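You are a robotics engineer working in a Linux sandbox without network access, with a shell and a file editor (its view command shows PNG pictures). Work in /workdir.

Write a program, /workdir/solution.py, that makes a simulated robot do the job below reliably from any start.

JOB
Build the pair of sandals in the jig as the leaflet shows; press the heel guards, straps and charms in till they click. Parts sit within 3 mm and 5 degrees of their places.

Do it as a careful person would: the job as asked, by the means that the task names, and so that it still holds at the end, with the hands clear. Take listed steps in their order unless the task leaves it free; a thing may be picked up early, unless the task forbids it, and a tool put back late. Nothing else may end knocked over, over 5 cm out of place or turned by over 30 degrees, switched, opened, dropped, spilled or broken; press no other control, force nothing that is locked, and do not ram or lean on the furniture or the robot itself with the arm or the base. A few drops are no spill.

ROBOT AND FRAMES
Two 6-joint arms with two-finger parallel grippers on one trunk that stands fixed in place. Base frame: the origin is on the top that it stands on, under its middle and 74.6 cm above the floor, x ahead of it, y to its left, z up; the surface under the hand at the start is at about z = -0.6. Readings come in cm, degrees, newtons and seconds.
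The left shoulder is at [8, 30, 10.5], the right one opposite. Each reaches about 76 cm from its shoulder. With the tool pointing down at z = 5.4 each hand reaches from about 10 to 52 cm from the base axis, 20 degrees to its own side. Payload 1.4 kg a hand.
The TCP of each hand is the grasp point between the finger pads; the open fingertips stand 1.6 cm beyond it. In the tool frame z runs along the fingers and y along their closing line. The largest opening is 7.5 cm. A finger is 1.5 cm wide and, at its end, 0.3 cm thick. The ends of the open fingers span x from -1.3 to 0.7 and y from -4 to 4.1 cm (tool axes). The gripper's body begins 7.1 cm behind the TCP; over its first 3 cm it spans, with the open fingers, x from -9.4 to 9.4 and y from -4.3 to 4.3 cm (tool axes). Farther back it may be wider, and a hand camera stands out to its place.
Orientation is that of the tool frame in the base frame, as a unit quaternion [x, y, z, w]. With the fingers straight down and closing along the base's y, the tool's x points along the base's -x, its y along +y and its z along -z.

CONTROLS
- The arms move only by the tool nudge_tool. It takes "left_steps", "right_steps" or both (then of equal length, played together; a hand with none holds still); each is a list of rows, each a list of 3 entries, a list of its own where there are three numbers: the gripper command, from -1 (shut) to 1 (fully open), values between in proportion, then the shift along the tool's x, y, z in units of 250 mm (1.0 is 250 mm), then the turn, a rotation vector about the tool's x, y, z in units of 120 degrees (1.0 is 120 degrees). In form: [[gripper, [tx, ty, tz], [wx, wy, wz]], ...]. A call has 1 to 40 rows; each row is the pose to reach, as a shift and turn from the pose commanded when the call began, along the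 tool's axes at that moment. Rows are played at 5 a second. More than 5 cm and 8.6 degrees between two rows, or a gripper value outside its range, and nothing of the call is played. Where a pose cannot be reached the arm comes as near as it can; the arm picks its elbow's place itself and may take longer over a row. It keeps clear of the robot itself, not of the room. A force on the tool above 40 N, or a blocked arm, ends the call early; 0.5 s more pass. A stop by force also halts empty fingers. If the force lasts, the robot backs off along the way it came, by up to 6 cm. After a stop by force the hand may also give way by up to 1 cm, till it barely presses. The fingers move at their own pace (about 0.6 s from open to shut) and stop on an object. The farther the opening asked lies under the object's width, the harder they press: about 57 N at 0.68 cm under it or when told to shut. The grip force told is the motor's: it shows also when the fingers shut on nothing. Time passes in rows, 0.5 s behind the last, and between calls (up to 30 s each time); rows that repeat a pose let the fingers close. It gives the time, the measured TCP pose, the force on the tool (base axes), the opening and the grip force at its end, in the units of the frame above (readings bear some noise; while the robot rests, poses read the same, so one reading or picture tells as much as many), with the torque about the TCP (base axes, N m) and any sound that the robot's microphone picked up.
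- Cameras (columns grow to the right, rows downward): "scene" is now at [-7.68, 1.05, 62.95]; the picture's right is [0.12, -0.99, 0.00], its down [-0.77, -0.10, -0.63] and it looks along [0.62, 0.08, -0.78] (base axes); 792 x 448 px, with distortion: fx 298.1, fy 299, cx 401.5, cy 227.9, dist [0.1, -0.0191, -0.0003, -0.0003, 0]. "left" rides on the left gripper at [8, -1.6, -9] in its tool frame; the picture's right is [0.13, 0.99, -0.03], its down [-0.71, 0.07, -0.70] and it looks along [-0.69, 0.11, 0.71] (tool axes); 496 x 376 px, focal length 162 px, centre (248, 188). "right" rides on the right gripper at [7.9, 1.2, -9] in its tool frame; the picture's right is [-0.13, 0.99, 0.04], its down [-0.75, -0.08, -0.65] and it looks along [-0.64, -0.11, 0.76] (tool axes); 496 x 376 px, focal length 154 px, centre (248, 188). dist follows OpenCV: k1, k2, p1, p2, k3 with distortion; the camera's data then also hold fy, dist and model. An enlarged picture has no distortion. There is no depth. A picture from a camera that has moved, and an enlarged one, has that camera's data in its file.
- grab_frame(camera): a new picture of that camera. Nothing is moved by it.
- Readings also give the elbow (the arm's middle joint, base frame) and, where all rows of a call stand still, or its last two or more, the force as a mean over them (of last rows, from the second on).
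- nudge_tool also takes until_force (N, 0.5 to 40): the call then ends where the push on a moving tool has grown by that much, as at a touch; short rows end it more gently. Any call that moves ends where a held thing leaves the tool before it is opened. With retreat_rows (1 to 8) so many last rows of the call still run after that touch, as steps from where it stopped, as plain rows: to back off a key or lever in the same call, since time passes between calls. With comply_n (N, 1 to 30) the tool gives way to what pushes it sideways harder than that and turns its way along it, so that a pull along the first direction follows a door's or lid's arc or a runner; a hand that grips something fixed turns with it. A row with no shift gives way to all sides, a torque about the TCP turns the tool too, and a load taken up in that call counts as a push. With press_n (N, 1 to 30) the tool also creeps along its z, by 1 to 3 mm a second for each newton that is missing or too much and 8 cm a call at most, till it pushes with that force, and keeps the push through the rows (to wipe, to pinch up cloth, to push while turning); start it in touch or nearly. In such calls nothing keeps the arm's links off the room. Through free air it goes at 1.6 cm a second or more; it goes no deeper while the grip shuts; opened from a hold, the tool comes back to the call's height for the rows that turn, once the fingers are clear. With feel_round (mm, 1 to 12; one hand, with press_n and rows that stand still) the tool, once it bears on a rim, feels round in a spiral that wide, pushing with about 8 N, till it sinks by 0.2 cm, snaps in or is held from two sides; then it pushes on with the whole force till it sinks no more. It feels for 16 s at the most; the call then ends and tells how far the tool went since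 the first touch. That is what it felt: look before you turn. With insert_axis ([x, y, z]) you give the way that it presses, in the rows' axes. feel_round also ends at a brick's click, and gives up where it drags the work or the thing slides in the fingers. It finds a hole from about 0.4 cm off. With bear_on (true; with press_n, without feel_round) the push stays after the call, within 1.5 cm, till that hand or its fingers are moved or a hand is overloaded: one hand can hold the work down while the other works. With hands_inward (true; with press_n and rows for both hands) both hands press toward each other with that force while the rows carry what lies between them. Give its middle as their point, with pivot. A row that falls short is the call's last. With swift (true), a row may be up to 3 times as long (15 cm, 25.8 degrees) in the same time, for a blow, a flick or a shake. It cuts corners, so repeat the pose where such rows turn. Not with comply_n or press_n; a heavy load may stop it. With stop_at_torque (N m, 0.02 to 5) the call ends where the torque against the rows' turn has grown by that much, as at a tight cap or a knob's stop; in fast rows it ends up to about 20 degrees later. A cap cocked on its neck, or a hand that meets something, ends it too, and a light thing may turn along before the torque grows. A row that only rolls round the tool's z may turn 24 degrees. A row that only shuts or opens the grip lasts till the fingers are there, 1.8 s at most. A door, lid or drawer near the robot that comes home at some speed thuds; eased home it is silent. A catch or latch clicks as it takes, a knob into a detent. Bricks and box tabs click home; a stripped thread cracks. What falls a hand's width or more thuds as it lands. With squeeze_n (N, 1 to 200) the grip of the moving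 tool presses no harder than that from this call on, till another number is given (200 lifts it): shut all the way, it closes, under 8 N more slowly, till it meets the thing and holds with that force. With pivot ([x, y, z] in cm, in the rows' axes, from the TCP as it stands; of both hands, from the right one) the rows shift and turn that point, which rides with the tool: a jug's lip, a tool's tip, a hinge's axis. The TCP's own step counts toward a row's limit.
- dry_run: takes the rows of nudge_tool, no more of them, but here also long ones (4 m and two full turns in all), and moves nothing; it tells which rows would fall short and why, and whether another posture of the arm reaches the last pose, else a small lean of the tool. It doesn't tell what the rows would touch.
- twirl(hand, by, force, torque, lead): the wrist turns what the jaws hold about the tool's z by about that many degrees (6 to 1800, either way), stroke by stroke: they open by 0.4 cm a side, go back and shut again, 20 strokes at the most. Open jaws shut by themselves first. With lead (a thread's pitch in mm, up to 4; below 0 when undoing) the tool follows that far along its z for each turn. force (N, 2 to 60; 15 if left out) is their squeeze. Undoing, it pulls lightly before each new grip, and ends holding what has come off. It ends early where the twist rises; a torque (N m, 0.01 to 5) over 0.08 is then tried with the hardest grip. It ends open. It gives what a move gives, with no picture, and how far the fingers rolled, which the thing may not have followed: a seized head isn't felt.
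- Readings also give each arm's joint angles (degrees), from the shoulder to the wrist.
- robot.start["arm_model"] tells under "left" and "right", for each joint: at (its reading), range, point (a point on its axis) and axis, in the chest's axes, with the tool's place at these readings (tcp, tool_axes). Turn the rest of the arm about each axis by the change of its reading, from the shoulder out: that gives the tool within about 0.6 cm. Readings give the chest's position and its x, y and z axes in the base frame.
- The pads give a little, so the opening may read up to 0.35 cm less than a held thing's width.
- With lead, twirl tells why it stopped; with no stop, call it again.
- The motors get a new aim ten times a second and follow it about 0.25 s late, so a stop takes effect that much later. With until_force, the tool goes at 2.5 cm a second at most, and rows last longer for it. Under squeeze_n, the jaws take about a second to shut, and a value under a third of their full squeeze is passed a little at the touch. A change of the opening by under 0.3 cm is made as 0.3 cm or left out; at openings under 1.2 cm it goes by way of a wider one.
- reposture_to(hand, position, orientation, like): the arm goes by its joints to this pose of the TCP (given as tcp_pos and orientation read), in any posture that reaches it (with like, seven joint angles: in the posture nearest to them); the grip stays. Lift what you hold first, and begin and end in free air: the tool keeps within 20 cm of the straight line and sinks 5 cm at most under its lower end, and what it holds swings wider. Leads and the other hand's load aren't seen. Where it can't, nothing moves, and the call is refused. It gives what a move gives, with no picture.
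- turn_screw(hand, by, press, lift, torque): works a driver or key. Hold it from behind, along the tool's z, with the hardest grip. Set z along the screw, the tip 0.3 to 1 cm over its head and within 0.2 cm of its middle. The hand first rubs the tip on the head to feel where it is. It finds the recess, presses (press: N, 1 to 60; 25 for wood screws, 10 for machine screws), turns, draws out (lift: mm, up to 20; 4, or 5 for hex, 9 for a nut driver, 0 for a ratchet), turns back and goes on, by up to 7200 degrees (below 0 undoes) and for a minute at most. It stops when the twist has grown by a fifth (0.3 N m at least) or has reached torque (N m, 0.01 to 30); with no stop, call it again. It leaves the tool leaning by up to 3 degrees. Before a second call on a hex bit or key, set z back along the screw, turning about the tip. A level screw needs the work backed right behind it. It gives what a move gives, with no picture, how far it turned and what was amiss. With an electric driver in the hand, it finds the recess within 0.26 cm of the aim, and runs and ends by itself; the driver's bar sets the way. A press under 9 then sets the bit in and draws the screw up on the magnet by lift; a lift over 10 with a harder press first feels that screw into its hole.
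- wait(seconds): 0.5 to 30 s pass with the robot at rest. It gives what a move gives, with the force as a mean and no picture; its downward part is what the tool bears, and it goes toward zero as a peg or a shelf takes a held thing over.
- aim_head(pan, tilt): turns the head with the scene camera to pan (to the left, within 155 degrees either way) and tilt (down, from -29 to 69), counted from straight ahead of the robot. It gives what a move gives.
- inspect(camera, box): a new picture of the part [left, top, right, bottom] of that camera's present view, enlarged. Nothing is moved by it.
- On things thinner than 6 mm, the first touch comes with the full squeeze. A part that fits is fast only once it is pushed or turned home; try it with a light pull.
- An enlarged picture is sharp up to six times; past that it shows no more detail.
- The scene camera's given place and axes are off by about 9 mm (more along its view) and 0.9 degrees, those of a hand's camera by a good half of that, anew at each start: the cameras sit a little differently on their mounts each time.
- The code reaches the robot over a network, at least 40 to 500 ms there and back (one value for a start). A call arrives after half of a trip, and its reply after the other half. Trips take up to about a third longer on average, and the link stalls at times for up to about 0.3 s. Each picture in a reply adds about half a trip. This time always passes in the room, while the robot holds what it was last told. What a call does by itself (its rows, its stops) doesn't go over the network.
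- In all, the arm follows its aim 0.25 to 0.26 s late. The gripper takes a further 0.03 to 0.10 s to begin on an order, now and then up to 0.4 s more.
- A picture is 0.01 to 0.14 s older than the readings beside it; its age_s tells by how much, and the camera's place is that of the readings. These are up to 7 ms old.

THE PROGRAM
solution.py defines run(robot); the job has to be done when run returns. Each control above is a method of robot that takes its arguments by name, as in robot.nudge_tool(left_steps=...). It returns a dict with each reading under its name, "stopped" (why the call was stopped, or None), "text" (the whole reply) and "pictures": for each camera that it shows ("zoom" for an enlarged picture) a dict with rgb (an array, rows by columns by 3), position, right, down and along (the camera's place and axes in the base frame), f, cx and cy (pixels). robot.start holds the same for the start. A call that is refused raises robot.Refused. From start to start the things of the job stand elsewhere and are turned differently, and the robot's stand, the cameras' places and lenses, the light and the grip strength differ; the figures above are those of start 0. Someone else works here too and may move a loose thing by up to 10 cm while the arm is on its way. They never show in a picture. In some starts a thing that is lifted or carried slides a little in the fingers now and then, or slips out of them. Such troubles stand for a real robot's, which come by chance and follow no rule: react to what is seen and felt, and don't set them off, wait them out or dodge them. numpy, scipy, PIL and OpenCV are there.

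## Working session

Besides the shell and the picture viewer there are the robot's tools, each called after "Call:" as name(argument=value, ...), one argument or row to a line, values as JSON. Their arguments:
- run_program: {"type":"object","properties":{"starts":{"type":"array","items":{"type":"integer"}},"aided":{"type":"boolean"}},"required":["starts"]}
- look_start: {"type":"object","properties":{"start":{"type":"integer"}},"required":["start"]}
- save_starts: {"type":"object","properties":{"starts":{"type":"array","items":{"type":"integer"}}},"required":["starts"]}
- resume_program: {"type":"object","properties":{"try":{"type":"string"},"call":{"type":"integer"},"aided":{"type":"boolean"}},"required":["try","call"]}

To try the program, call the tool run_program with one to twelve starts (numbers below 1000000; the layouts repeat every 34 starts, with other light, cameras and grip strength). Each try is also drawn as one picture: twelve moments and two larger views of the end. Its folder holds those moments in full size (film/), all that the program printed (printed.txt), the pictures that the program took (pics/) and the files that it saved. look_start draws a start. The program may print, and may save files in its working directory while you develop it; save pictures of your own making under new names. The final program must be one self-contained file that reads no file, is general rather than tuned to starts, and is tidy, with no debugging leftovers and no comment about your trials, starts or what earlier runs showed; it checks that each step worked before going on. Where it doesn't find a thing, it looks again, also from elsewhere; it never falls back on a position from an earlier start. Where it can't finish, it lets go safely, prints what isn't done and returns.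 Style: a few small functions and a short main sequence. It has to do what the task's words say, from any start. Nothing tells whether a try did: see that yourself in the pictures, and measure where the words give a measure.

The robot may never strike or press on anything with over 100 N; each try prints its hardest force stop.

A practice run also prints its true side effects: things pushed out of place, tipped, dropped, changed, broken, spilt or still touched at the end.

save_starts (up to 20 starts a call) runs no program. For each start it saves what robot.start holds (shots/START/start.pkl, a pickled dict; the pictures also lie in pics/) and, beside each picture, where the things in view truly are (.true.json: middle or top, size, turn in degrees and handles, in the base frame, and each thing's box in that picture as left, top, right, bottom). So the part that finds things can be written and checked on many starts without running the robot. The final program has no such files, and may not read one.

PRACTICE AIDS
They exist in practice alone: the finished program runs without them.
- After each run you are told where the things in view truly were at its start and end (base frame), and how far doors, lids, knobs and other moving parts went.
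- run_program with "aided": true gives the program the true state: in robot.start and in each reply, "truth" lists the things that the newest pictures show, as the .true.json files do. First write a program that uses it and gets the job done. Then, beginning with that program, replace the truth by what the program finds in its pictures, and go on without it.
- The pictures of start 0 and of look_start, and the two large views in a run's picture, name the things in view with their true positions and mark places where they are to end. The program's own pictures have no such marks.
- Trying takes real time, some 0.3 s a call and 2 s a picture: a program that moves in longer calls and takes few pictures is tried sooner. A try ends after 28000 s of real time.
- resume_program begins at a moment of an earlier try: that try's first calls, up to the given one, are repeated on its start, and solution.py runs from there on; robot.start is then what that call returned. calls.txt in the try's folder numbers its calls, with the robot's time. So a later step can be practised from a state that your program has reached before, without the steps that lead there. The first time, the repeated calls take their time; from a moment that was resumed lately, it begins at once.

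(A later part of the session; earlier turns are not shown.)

View /workdir/v/a.png

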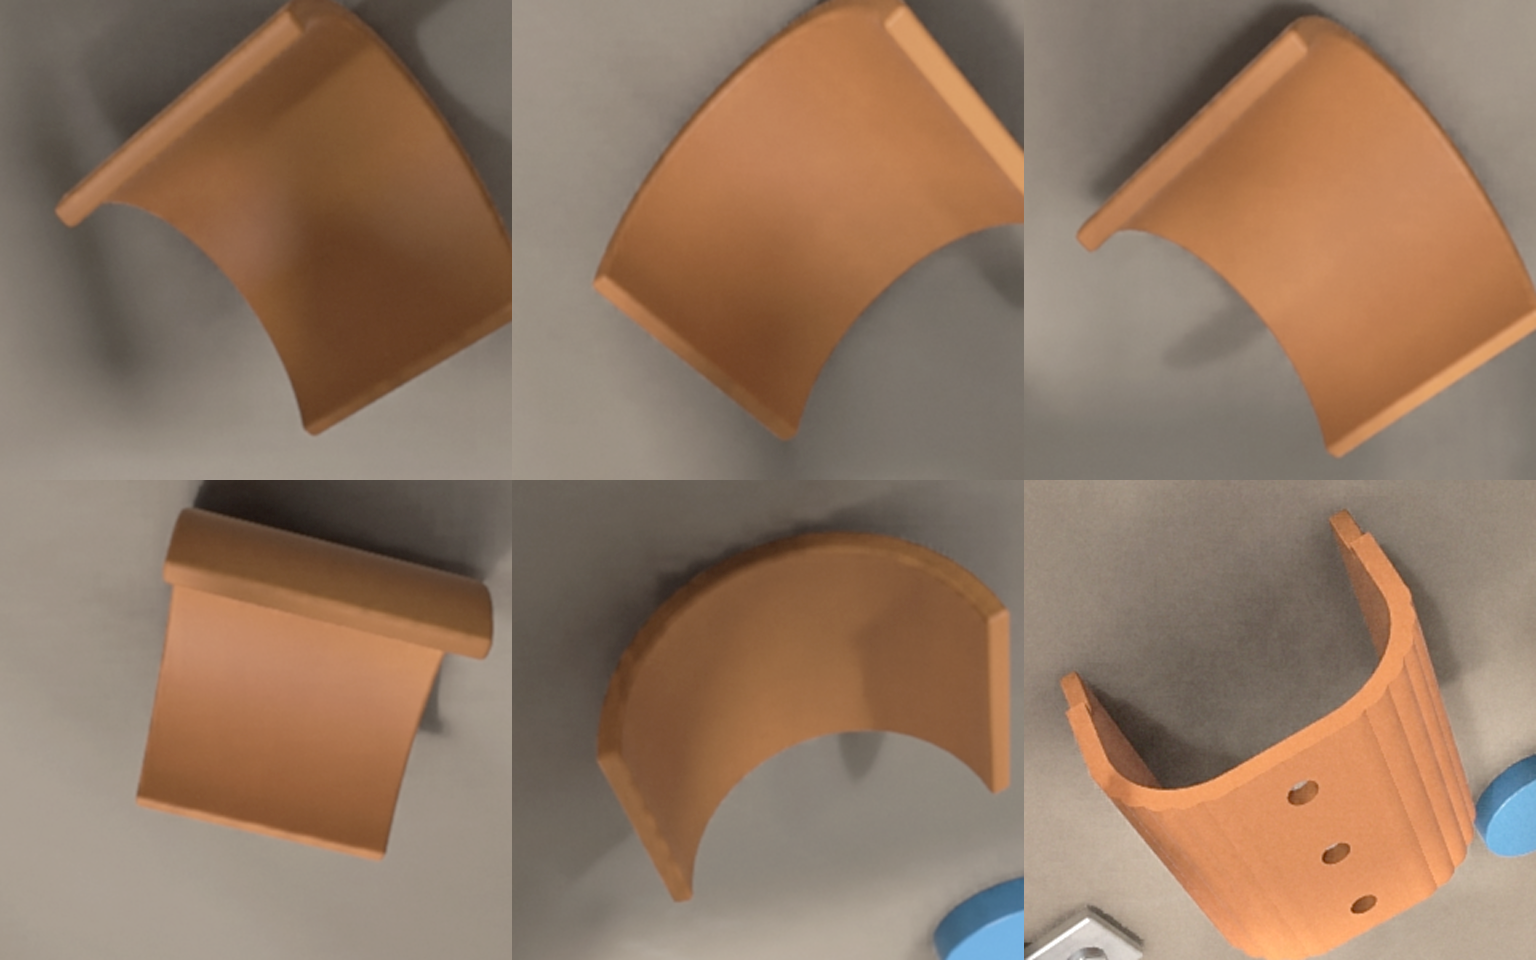

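```bash
cd /workdir && ls && wc -l *.py
```

```text
__pycache__
jigfit.pkl
jigfit2.pkl
lib.py
models.py
mont.py
pics
runs
shots
solution.py
start0
t1.py
t2.py
t3.py
t4.py
t5.py
t6.py
v
vis.py
  134 lib.py
   59 models.py
   13 mont.py
   46 solution.py
   26 t1.py
   16 t2.py
   31 t3.py
   31 t4.py
   31 t5.py
    8 t6.py
  123 vis.py
  518 total
```

```bash
cd /workdir && cat lib.py
```

```text
import numpy as np, cv2
from scipy.spatial.transform import Rotation as Rot
np.set_printoptions(precision=2,suppress=True,linewidth=160)
def rot(axis,deg):
    a=np.eye(3)['xyz'.index(axis)] if isinstance(axis,str) else np.asarray(axis,float)/np.linalg.norm(axis)
    return cv2.Rodrigues(a*np.radians(deg))[0]
def pose(R=np.eye(3),p=(0,0,0)):
    T=np.eye(4);T[:3,:3]=R;T[:3,3]=p;return T
def inv(T): return pose(T[:3,:3].T,-T[:3,:3].T@T[:3,3])
def rvec(R): return Rot.from_matrix(R).as_rotvec(degrees=True)
def rmat(v): return cv2.Rodrigues(np.radians(np.asarray(v,float)))[0]
DOWN=np.diag([-1.,1,-1])
SIGN={'left':1,'right':-1}
L1,L2,A2=26.4,np.hypot(6,24.5),np.degrees(np.arctan2(-6,24.5))
TOOL=np.array([4.4,0,16.63])
def fk(side,q):
    R1=rot('z',q[0]);b=np.array([6,30*SIGN[side],10.5])
    p=np.array([2.,0,0])+rot('y',q[1])@[0,0,L1]+rot('y',q[1]+q[2]+A2)@[0,0,L2]+rot('y',q[1]+q[2]+q[3])@[0,0,7.4]
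    R=R1@rot('y',q[1]+q[2]+q[3])@rot('x',q[4])@rot('z',q[5])
    return pose(R,b+R1@p+R@TOOL)
def limits(side):
    return np.array([[-173,148] if side=='left' else [-148,173],[-88,118],[2,175],[-88,88],[-88,88],[-118,118]],float)
def ik(side,T):
    R=T[:3,:3];w=T[:3,3]-R@TOOL-[6,30*SIGN[side],10.5]
    q1=np.degrees(np.arctan2(w[1],w[0]));M=rot('z',-q1)@R
    a=np.degrees(np.arctan2(M[0,2],M[2,2]))
    if a<-45:a+=360
    q5=np.degrees(-np.arcsin(np.clip(M[1,2],-1,1)));q6=np.degrees(np.arctan2(M[1,0],M[1,1]))
    x=np.hypot(w[0],w[1])-2-7.4*np.sin(np.radians(a));z=w[2]-7.4*np.cos(np.radians(a))
    c=(x*x+z*z-L1*L1-L2*L2)/(2*L1*L2)
    if abs(c)>1:return None
    e=np.arccos(c);q2=np.degrees(np.arctan2(x,z)-np.arctan2(L2*np.sin(e),L1+L2*np.cos(e)));q3=np.degrees(e)-A2
    return np.array([q1,q2,q3,a-q2-q3,q5,q6])
def margin(side,q):
    if q is None:return -99
    l=limits(side);return min((q-l[:,0]).min(),(l[:,1]-q).min())
def joints(side,r):
    j=r[side+'_joint angles'];s=-SIGN[side]
    return np.array([s*j[0],j[1],j[3],j[4],s*(j[5]-90),s*j[6]])
def tcp(side,r): return pose(Rot.from_quat(r[side+'_orientation']).as_matrix(),r[side+'_tcp_pos'])
def campose(p):
    R=np.array([p['right'],p['down'],p['along']]).T;u,_,v=np.linalg.svd(R)
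    return pose(u@v,p['position'])
class Arm:
    def __init__(s,robot,side):
        s.robot,s.side=robot,side;s.r=robot.start;s.grip=1.0;s.C=tcp(side,s.r);s.log=[]
    @property
    def T(s):return tcp(s.side,s.r)
    @property
    def q(s):return joints(s.side,s.r)
    def play(s,Ts,grip=None,**kw):
        if grip is not None:s.grip=grip
        I=inv(s.C)
        rows=[[s.grip,list((I@T)[:3,3]/25),list(rvec((I@T)[:3,:3])/120)] for T in Ts]
        s.r=s.robot.nudge_tool(**{s.side+'_steps':rows},**kw);s.C=Ts[-1].copy();s.log.append((ik(s.side,s.C),ik(s.side,s.T),s.r[s.side+'_contact_force']));return s.r
    def line(s,T,step=3.,astep=7.,**kw):
        A=s.C;d=T[:3,3]-A[:3,3];w=rvec(A[:3,:3].T@T[:3,:3])
        n=int(max(np.linalg.norm(d)/step,np.linalg.norm(w)/astep))+1
        return s.play([pose(A[:3,:3]@rmat(w*k/n),A[:3,3]+d*k/n) for k in range(1,n+1)],**kw)
    def jmove(s,T,**kw):
        q0,q1=ik(s.side,s.C),ik(s.side,T)
        assert margin(s.side,q1)>0,(q1,T)
        for n in range(1,80):
            Ts=[fk(s.side,q0+(q1-q0)*k/n) for k in range(n+1)]
            if all(np.linalg.norm(a[:3,3]-b[:3,3])<4 and np.linalg.norm(rvec(a[:3,:3].T@b[:3,:3]))<7.5 for a,b in zip(Ts,Ts[1:])):break
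        Ts=Ts[1:]
        while Ts:
            s.play(Ts[:40],**kw);Ts=Ts[40:]
        return s.r
def project(p,X):
    C=inv(campose(p));x=np.atleast_2d(X)@C[:3,:3].T+C[:3,3];u=x[:,:2]/x[:,2:]
    if 'dist' in p and p['dist'] is not None:
        k=p['dist'];r2=(u**2).sum(1,keepdims=True);u=u*(1+k[0]*r2+k[1]*r2**2)
    return u*[p['f'],p.get('fy',p['f'])]+[p['cx'],p['cy']]
def zoom(robot,cam,p,X,size):
    "enlarge the ball of this size around X; p = a whole picture's data"
    u=project(p,X)[0];d=(np.asarray(X)-p['position'])@p['along'];h=p['f']*size/d/2
    H,W=p['rgb'].shape[:2]
    b=[max(0,u[0]-h),max(0,u[1]-h),min(W,u[0]+h),min(H,u[1]+h)]
    return robot.inspect(camera=cam,box=[int(round(v)) for v in b])
def mount(robot,side):
    return inv(tcp(side,robot.start))@campose(robot.start['pictures'][side])
def viewpose(side,M,X,az,el,dist,zmin=6,q0=None,up=(12,28)):
    "tool pose whose camera sees X from this azimuth/elevation"
    X=np.asarray(X,float);d=rot('z',az)@rot('y',-el)@[1,0,0];c=X+dist*d;best=None
    for roll in range(0,360,10):
        for u in up:
            z=-d;x=np.cross([0,0,1.],z) if el<89 else np.array([0,1.,0]);x/=np.linalg.norm(x)
            Rc=np.array([x,np.cross(z,x),z]).T@rot('z',roll)@rot('x',-u)
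            T=pose(Rc,c)@inv(M);q=ik(side,T);m=margin(side,q)
            low=min((T@[x,y,z,1])[2] for x,y,z in[(0,4,1.6),(0,-4,1.6),(-9,5,-7),(-9,-5,-7),(2,5,-7),(2,-5,-7),(9,0,-7)])
            if m<4 or low<zmin:continue
            s=min(m,25)-u/2-(np.abs(q-q0).max()/10 if q0 is not None else 0)
            if best is None or s>best[0]:best=s,T
def safe_move(A,T,z=13):
    "lift, move by joints, lower"
    def up(T):
        for dz in np.arange(max(0,z-T[2,3]),-.01,-1):
            U=T.copy();U[2,3]+=dz
            if margin(A.side,ik(A.side,U))>1:return U
        return T
    U=up(A.C)
    if U[2,3]>A.C[2,3]+.5:A.line(U)
    A.jmove(up(T));A.jmove(T)
def load(f):
    import json
    p=json.load(open(f[:-4]+'.json'));p={k:(np.array(v) if isinstance(v,list) else v) for k,v in p.items()};p['rgb']=cv2.imread(f)[...,::-1].copy();return p
def ortho(p,F,w,h,res):
    "picture of the plane z=0 of frame F; +y up, +x right"
    x,y=np.meshgrid(np.arange(-w/2,w/2,res)+res/2,-(np.arange(-h/2,h/2,res)+res/2))
    X=np.stack([x,y,0*x],-1).reshape(-1,3)@F[:3,:3].T+F[:3,3]
    u=project(p,X).reshape(*x.shape,2).astype('float32')
    return cv2.remap(p['rgb'],u[...,0]-.5,u[...,1]-.5,cv2.INTER_CUBIC)
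def grid(im,res,step=1):
    im=im.copy();H,W=im.shape[:2]
    for k in range(-40,41):
        x=int(round(W/2+k*step/res));y=int(round(H/2-k*step/res))
        if 0<=x<W: im[:,x]=im[:,x]*.6+np.array([255,0,0] if k else [0,255,0])*.4;cv2.putText(im,'%g'%(k*step),(x+2,10),0,.35,(255,255,0),1)
        if 0<=y<H: im[y]=im[y]*.6+np.array([255,0,0] if k else [0,255,0])*.4;cv2.putText(im,'%g'%(k*step),(0,y-2),0,.35,(255,255,0),1)
    return im
def save(f,im):cv2.imwrite(f,np.ascontiguousarray(im[...,::-1]))

def rough_jig(p):
    res=.4;im=ortho(p,pose(rot('z',-90),[38,0,.5]),110,64,res).astype('float32').mean(2);best=(-1,)
    x,y=np.meshgrid(*[np.arange(-14,14.1,res)]*2);y=-y
    for a in range(-48,49,3):
        u,v=x*np.cos(np.radians(a))+y*np.sin(np.radians(a)),y*np.cos(np.radians(a))-x*np.sin(np.radians(a))
        t=np.where((abs(u)<10.5)&(abs(v)<10.5),np.where(np.hypot(abs(u)-4.8,np.maximum(abs(v)-5,0))<3.3,1,0),.7).astype('float32')
        m=cv2.matchTemplate(im,t,cv2.TM_CCOEFF_NORMED);_,sc,_,(i,j)=cv2.minMaxLoc(m)
        if sc>best[0]:best=sc,a,(i+t.shape[1]/2)*res-55,32-(j+t.shape[0]/2)*res
    return pose(rot('z',best[1]-90),[38+best[3],-best[2],.5]),best[0]
def cam_now(A,M,P):
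    C=A.T@M;return dict(P,position=C[:3,3],right=C[:3,0],down=C[:3,1],along=C[:3,2])
```

```bash
cd /workdir && cat vis.py models.py
```

```text
from lib import *
from scipy.interpolate import CubicSpline
def move(T,X):return np.asarray(X,float)@T[:3,:3].T+T[:3,3]
def unit(v):return v/(np.linalg.norm(v,axis=-1,keepdims=True)+1e-12)
def ring(xy,z):return np.c_[xy,np.full(len(xy),z,float)]
def circle(r,n=24,at=(0,0)):
    a=np.arange(n)*2*np.pi/n;return np.c_[np.cos(a),np.sin(a)]*r+at
def grow(xy,d):
    t=unit(np.roll(xy,-1,0)-xy);a=t+np.roll(t,1,0);return xy+np.c_[a[:,1],-a[:,0]]*(2*np.reshape(d,(-1,1))/(a*a).sum(1,keepdims=True))
def rounded(w,h,r,n=4):
    a=np.radians(np.linspace(0,90,n))
    return np.vstack([np.c_[np.cos(a+k*np.pi/2),np.sin(a+k*np.pi/2)]*r+[sx*(w/2-r),sy*(h/2-r)] for k,(sx,sy) in enumerate([(1,1),(-1,1),(-1,-1),(1,-1)])])
def smooth(xy,n=48):
    xy=np.vstack([xy,xy[:1]]);return CubicSpline(np.arange(len(xy)),xy,bc_type='periodic')(np.arange(n)*(len(xy)-1)/n)
def skin(*rings):
    R=np.array(rings);S=np.roll(R,-1,1)
    t=np.concatenate([np.stack(c,2).reshape(-1,3,3) for c in((R[:-1],S[:-1],S[1:]),(R[:-1],S[1:],R[1:]))])
    return t[np.linalg.norm(np.cross(t[:,1]-t[:,0],t[:,2]-t[:,0]),axis=1)>1e-9]
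def hub(r):return 0*r+r.mean(0)
def loft(*rings):
    "triangles of the closed solid through these rings"
    t=skin(hub(rings[0]),*rings,hub(rings[-1]))
    return t if np.linalg.det(t).sum()>0 else t[:,::-1]
def prism(xy,z0,z1):return loft(ring(xy,z0),ring(xy,z1))
def cavity(xy,z0,z1):
    return skin(ring(grow(xy,.01),z1),ring(xy,z1),ring(xy,z0),ring(grow(xy,-.01),z0))
class Mesh:
    def __init__(s,solids,step=.25,like=None,keep=None):
        s.tri=np.concatenate(solids)
        n=unit(np.cross(s.tri[:,1]-s.tri[:,0],s.tri[:,2]-s.tri[:,0]))
        A,B=s.tri.reshape(-1,3),np.roll(s.tri,-1,1).reshape(-1,3)
        if like is None:
            key=[(tuple(a),tuple(b)) for a,b in zip(A.round(5),B.round(5))];at={k:i for i,k in enumerate(key)}
            pair=np.array([(i,at[b,a]) for i,(a,b) in enumerate(key) if at.get((b,a),-1)>i])
            pair=pair[(n[pair[:,0]//3]*n[pair[:,1]//3]).sum(1)<.9999]
        else:pair=like.pair
        s.pair=pair
        A,B,N1,N2=A[pair[:,0]],B[pair[:,0]],n[pair[:,0]//3],n[pair[:,1]//3]
        L=np.linalg.norm(B-A,axis=1)
        s.count=np.maximum(1,np.round(L/step)).astype(int) if like is None else like.count
        i=np.repeat(np.arange(len(A)),s.count);f=np.concatenate([(np.arange(c)+.5)/c for c in s.count])
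        s.P,s.D=A[i]+(B-A)[i]*f[:,None],unit(B-A)[i]
        s.N1,s.N2,s.w=N1[i],N2[i],np.minimum(1,(L/s.count)[i]/step)
        if keep:s.w=s.w*keep(s.P)
        s.sharp=(s.N1*s.N2).sum(1)<.72;s.convex=(np.cross(s.N1,s.N2)*s.D).sum(1)>0
        s.V=np.unique(s.tri.reshape(-1,3).round(4),axis=0)
def hidden(X,tri,slack=.04):
    "which points (camera at the origin) lie behind the back faces among these triangles"
    det=np.linalg.det(tri);tri,det=tri[det>1e-9],det[det>1e-9]
    a,b,c=(X.astype('f')@np.cross(tri[:,i-1],tri[:,i]).T.astype('f') for i in range(3))
    return ((a>=0)&(b>=0)&(c>=0)&((a+b+c)*(1-slack/np.linalg.norm(X,axis=1))[:,None].astype('f')>det.astype('f'))).any(1)
class View:
    def __init__(s,p,T=None):
        s.T=campose(p) if T is None else T
        s.rgb=p['rgb'];s.f=np.array([p['f'],p.get('fy',p['f'])]);s.c=np.array([p['cx'],p['cy']])-.5;s.lv={}
    def px(s,x):return x[:,:2]/np.maximum(x[:,2:],1e-3)*s.f+s.c
    def at(s,X):return s.px(move(inv(s.T),X))
    def blurred(s,k):
        if k not in s.lv:s.lv[k]=cv2.GaussianBlur(s.rgb.astype('f'),(0,0),.7*k)
        return s.lv[k]
def edges(mesh,T,view,others=None):
    "indices of the edge samples in sight, their pixels and normals (pointing outward on the outline)"
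    C=inv(view.T)@T;eye=inv(C)[:3,3];d=unit(eye-mesh.P)
    f1,f2=(mesh.N1*d).sum(1),(mesh.N2*d).sum(1);outline=(f1*f2<0)&mesh.convex
    x=move(C,mesh.P);u=view.px(x);H,W=view.rgb.shape[:2]
    i=np.flatnonzero((outline|(mesh.sharp&(f1>.05)&(f2>.05)))&(mesh.w>0)&(x[:,2]>2)&(u>3).all(1)&(u<[W-4,H-4]).all(1))
    tri=move(C,mesh.tri)
    if others is not None:tri=np.r_[tri,move(inv(view.T),others)]
    i=i[~hidden(x[i],tri)]
    t=view.px(x[i]+mesh.D[i]@C[:3,:3].T*.01)-u[i];short=np.linalg.norm(t,axis=1)*x[i,2]/view.f[0]*100
    t=unit(t);n=np.c_[-t[:,1],t[:,0]]*np.where(f1[i]>0,1,-1)[:,None]
    return i,u[i],n,outline[i],np.minimum(short,1)*mesh.w[i]
def scan(view,u,n,k):
    "edge candidates across each sample: offsets (px) and strengths"
    o=np.arange(-9,10)*k;t=n[:,::-1]*[1,-1]
    g=(u[:,None,None]+n[:,None,None]*o[:,None,None]+t[:,None,None]*np.array([-1.2,0,1.2])[:,None]*k).astype('f').reshape(len(u),-1,2)
    c=cv2.remap(view.blurred(k),g,None,cv2.INTER_LINEAR,borderMode=cv2.BORDER_REPLICATE).reshape(len(u),-1,3,3).mean(2)
    d=(c[:,2:]-c[:,:-2]);grey=d.mean(2);m=np.sqrt(grey**2+3*d.var(2))/np.sqrt(c[:,1:-1].mean(2)+15)
    a,b,e=m[:,:-2],m[:,1:-1],m[:,2:];peak=(b>a)&(b>=e)
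    off=o[2:-2]+k*np.where(peak,(e-a)/np.maximum(2*(2*b-a-e),1e-6),0)
    return off,peak*b*b/(b*b+.5)
def fit(mesh,T0,views,sig=(.5,.5,.5,5,5,5),others=None,levels=(4,2,1,1),start=None,axes=np.eye(3),full=False):
    T=(T0 if start is None else start).copy();W0=np.kron(np.eye(2),axes.T)/np.array(sig)[:,None];W0=W0.T@W0
    for k in levels:
        seen=[]
        for v in views:
            i,u,n,out,w=edges(mesh,T,v,others)
            if len(i)>3:seen.append((v,i,u,n,w,*scan(v,u,n,k)))
        if not seen:return T,0.
        for s in k*np.array([3,2.2,1.6,1.2,.9,.7]):
            H=W0.copy();g=-W0@np.r_[T[:3,3]-T0[:3,3],rvec(T[:3,:3]@T0[:3,:3].T)];good=total=0;res=[]
            for v,i,u,n,w,off,strength in seen:
                X=move(T,mesh.P[i]);x=move(inv(v.T),X);p=v.px(x)
                r=off-((p-u)*n).sum(1)[:,None];like=strength*np.exp(-.5*(r/s)**2);j=like.argmax(1);a=np.arange(len(j));r,like=r[a,j],like[a,j]
                G=(np.c_[n*v.f,-(n*(p-v.c)).sum(1)]/x[:,2:])@v.T[:3,:3].T
                Jm=np.c_[G,np.radians(np.cross(X-T[:3,3],G))];ww=w*like/(like+.15)/(s*s*4)
                H+=Jm.T@(Jm*ww[:,None]);g+=Jm.T@(ww*r);good+=(w*like).sum();total+=w.sum();res.append((v,i,p+n*r[:,None],n,w*like/(like+.15),r))
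            d=np.linalg.solve(H,g);T=pose(rmat(d[3:])@T[:3,:3],T[:3,3]+d[:3])
    return (T,good/total,res,np.sqrt(np.diag(np.linalg.inv(H)))) if full else (T,good/total)
def draw(view,items,scale=1,others=None,gamma=.7):
    im=cv2.resize((255*(view.rgb/255)**gamma).astype('uint8'),None,fx=scale,fy=scale,interpolation=cv2.INTER_CUBIC)
    for m,T in items:
        i,u,n,out,w=edges(m,T,view,others)
        for p,o in zip(u,out):cv2.circle(im,tuple(int(round((c+.5)*scale-.5)) for c in p),0 if scale<2 else 1,(255,0,0) if o else (0,0,255),-1)
    return im
def bundle(make,p0,obs,rounds=3,psig=.1,hold=None,others=None):
    "obs: list of [T, views, sig]; refines shape parameters and poses together"
    p=np.array(p0,float)
    for it in range(rounds):
        m=make(p,None);dP=np.stack([(make(p+1e-3*e,m).P-m.P)/1e-3 for e in np.eye(len(p))],-1)
        H=np.diag(np.ones(len(p))/np.array(psig)**2);g=H@(p0-p);sc=[];rms=[]
        for o in obs:
            if len(o)==3:o.append(o[0].copy())
            T,s,res,_=fit(m,o[3],o[1],o[2],levels=(2,1,1) if it==0 else (1,1),start=o[0],full=True,others=o[4] if len(o)>4 else None);o[0]=T;sc.append(s)
            W0=np.diag(1/np.array(o[2])**2);A=W0.copy();b=-W0@np.r_[T[:3,3]-o[3][:3,3],rvec(T[:3,:3]@o[3][:3,:3].T)];Bm=np.zeros((6,len(p)))
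            for v,i,u,n,w,r in res:
                X=move(T,m.P[i]);x=move(inv(v.T),X);px=v.px(x);r=((u-px)*n).sum(1);w=w/2
                G=(np.c_[n*v.f,-(n*(px-v.c)).sum(1)]/x[:,2:])@v.T[:3,:3].T
                Jm=np.c_[G,np.radians(np.cross(X-T[:3,3],G))];Js=np.einsum('ij,ijk->ik',G@T[:3,:3],dP[i])
                A+=Jm.T@(Jm*w[:,None]);b+=Jm.T@(w*r);Bm+=Jm.T@(Js*w[:,None]);H+=Js.T@(Js*w[:,None]);g+=Js.T@(w*r);rms.append(np.sqrt((w*r*r).sum()/w.sum()))
            H-=Bm.T@np.linalg.solve(A,Bm);g-=Bm.T@np.linalg.solve(A,b)
        p=p+np.linalg.solve(H,g);print('round',it,'score %.3f rms %.2f'%(np.mean(sc),np.mean(rms)))
    return p,np.sqrt(np.diag(np.linalg.inv(H)))
from vis import *
POCKET=np.array([[4.8,-8.64],[6.45,-8.39],[7.75,-7.11],[8.12,-5.04],[8.35,-2.02],[8.58,.99],[8.6,4.02],[8.01,6.47],[6.53,8.14],[4.6,8.59],[2.82,7.97],[1.76,6.33],[1.45,3.98],[1.52,1.02],[1.74,-1.98],[1.94,-4.99],[2.25,-6.98],[3.24,-8.23]])
def mirror(xy):return xy[::-1]*[-1,1]
o=smooth(POCKET,54);out=rounded(21,21,.5)
JIG=Mesh([prism(out,-.61,0),prism(out,-.98,-.611),cavity(o,-.61,0),cavity(mirror(o),-.61,0)],.5,keep=lambda P:abs(P[:,2]+.611)>1e-4)
def chain(side,q):
    "joint axes, points on them, tool pose"
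    R=rot('z',q[0]);p=np.array([6,30*SIGN[side],10.5]);A,P=[R[:,2]],[p]
    for ax,d,a in(('y',[2,0,0],q[1]),('y',[0,0,26.4],q[2]),('y',[-6,0,24.5],q[3]),('x',[0,0,7.4],q[4]),('z',[0,0,0],q[5])):
        p=p+R@d;R=R@rot(ax,a);A.append(R[:,'xyz'.index(ax)]);P.append(p)
    return np.array(A),np.array(P),pose(R,p+R@TOOL)
def terms(side,q,qc):
    A,P,T=chain(side,q);h=P[5]+T[:3,:3]@[.5,0,7]
    c=np.array([(P[1]+P[2])/2*1.2,(P[2]+P[3])/2,(P[3]+P[4])/2*.5,P[4]*.4,h*.8]);m=np.array([1.2,1,.5,.4,.8])
    tau=[0]+[np.cross(c[j-1:].sum(0)-m[j-1:].sum()*P[j],[0,0,-1])@A[j]/10 for j in range(1,6)]
    return np.hstack([np.eye(6),np.diag(tau),np.diag(np.tanh(4*(qc-q)))])
class Calib:
    SD=np.r_[[1,1,1.5,2,2,2],[.01,.08,.15,.3,.3,.3],[.1,.05,.05,.05,.05,.05],[.5]*3,[.7]*3]
    def __init__(s,J,M):
        s.J,s.M0,s.obs=J.copy(),M,[];s.x0=np.r_[[0]*12,-.2,-.03,0,0,-.03,-.07,[0]*6];s.x={k:s.x0.copy() for k in M}
    def mount(s,side):x=s.x[side];return s.M0[side]@pose(rmat(x[21:]),x[18:21])
    def tool(s,side,q,qc):return fk(side,q+terms(side,q,qc)@s.x[side][:18])
    def cam(s,side,q,qc):return s.tool(side,q,qc)@s.mount(side)
    def solve(s):
        for it in range(4):
            H=np.diag(np.r_[[1/4,1/4,1,1/25],1/s.SD**2,1/s.SD**2]);g=np.r_[[0]*4,(s.x0-s.x['left'])/s.SD**2,(s.x0-s.x['right'])/s.SD**2];res=[]
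            for side,q,qc,CJ in s.obs:
                B=terms(side,q,qc);A,P,T=chain(side,q+B@s.x[side][:18]);C=T@s.mount(side);S=C@CJ;X=S[:3,3]
                r=np.r_[s.J[:3,3]-X,rvec(s.J[:3,:3]@S[:3,:3].T)];G=np.zeros((6,52));G[:3,:3]=-np.eye(3);G[5,3]=-1;k=4+24*(side=='right');Rc=C[:3,:3]
                G[:,k:k+18]=np.c_[np.radians(np.cross(A,X-P)),A].T@B;G[:3,k+18:k+21]=Rc;G[:,k+21:k+24]=np.c_[np.radians(np.cross(Rc.T,X-C[:3,3])),Rc.T].T
                w=1/np.r_[[.05]*3,[.12]*3]**2;w=w/(1+(r*r*w).sum()/30*(it>1));H+=G.T@(G*w[:,None]);g+=G.T@(w*r);res.append(r)
            d=np.linalg.solve(H,g);s.J=pose(rot('z',d[3])@s.J[:3,:3],s.J[:3,3]+d[:3]);s.x['left']+=d[4:28];s.x['right']+=d[28:]
        return np.array(res)
def multifit(m,T0,views,sig,good=.7,n=25,spread=(.7,2),levels=(8,4,2,1,1),others=None):
    rng=np.random.default_rng(0);best=fit(m,T0,views,sig,others,levels)
    for t in range(n):
        if best[1]>good:break
        r=fit(m,T0,views,sig,others,levels,start=pose(rmat(rng.normal(0,spread[1],3))@T0[:3,:3],T0[:3,3]+rng.normal(0,spread[0],3)))
        if r[1]>best[1]:best=r
    return best
def geo(path='runs/011_start0/data.pkl'):
    import pickle,os
    d=pickle.load(open(path,'rb'));f=path+'.cal'
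    for e in d['data']:e['q']={s:ik(s,e['T'][s]) for s in SIGN}
    if os.path.exists(f):cal=pickle.load(open(f,'rb'))
    else:
        cal=Calib(d['J'],d['M'])
        for e in d['data']:
            if e['tag']=='jig':
                v=View(e['pic']);J,sc=multifit(JIG,d['J'],[v],(20,20,20,50,50,50))
                if sc>.65:cal.obs.append((e['side'],e['q'][e['side']],e['qc'][e['side']],inv(v.T)@J))
        r=cal.solve();print(len(r),r.std(0),cal.J,cal.x);pickle.dump(cal,open(f,'wb'))
    for e in d['data']:
        s=e['side'];e['v']=View(e['pic'],cal.cam(s,e['q'][s],e['qc'][s]))
    return d['data'],cal
def vortho(v,F,w,h,res):
    x,y=np.meshgrid(np.arange(-w/2,w/2,res)+res/2,-(np.arange(-h/2,h/2,res)+res/2))
    u=v.at(move(F,np.stack([x,y,0*x],-1).reshape(-1,3))).reshape(*x.shape,2).astype('f')
    return cv2.remap(v.rgb,u,None,cv2.INTER_CUBIC)
```

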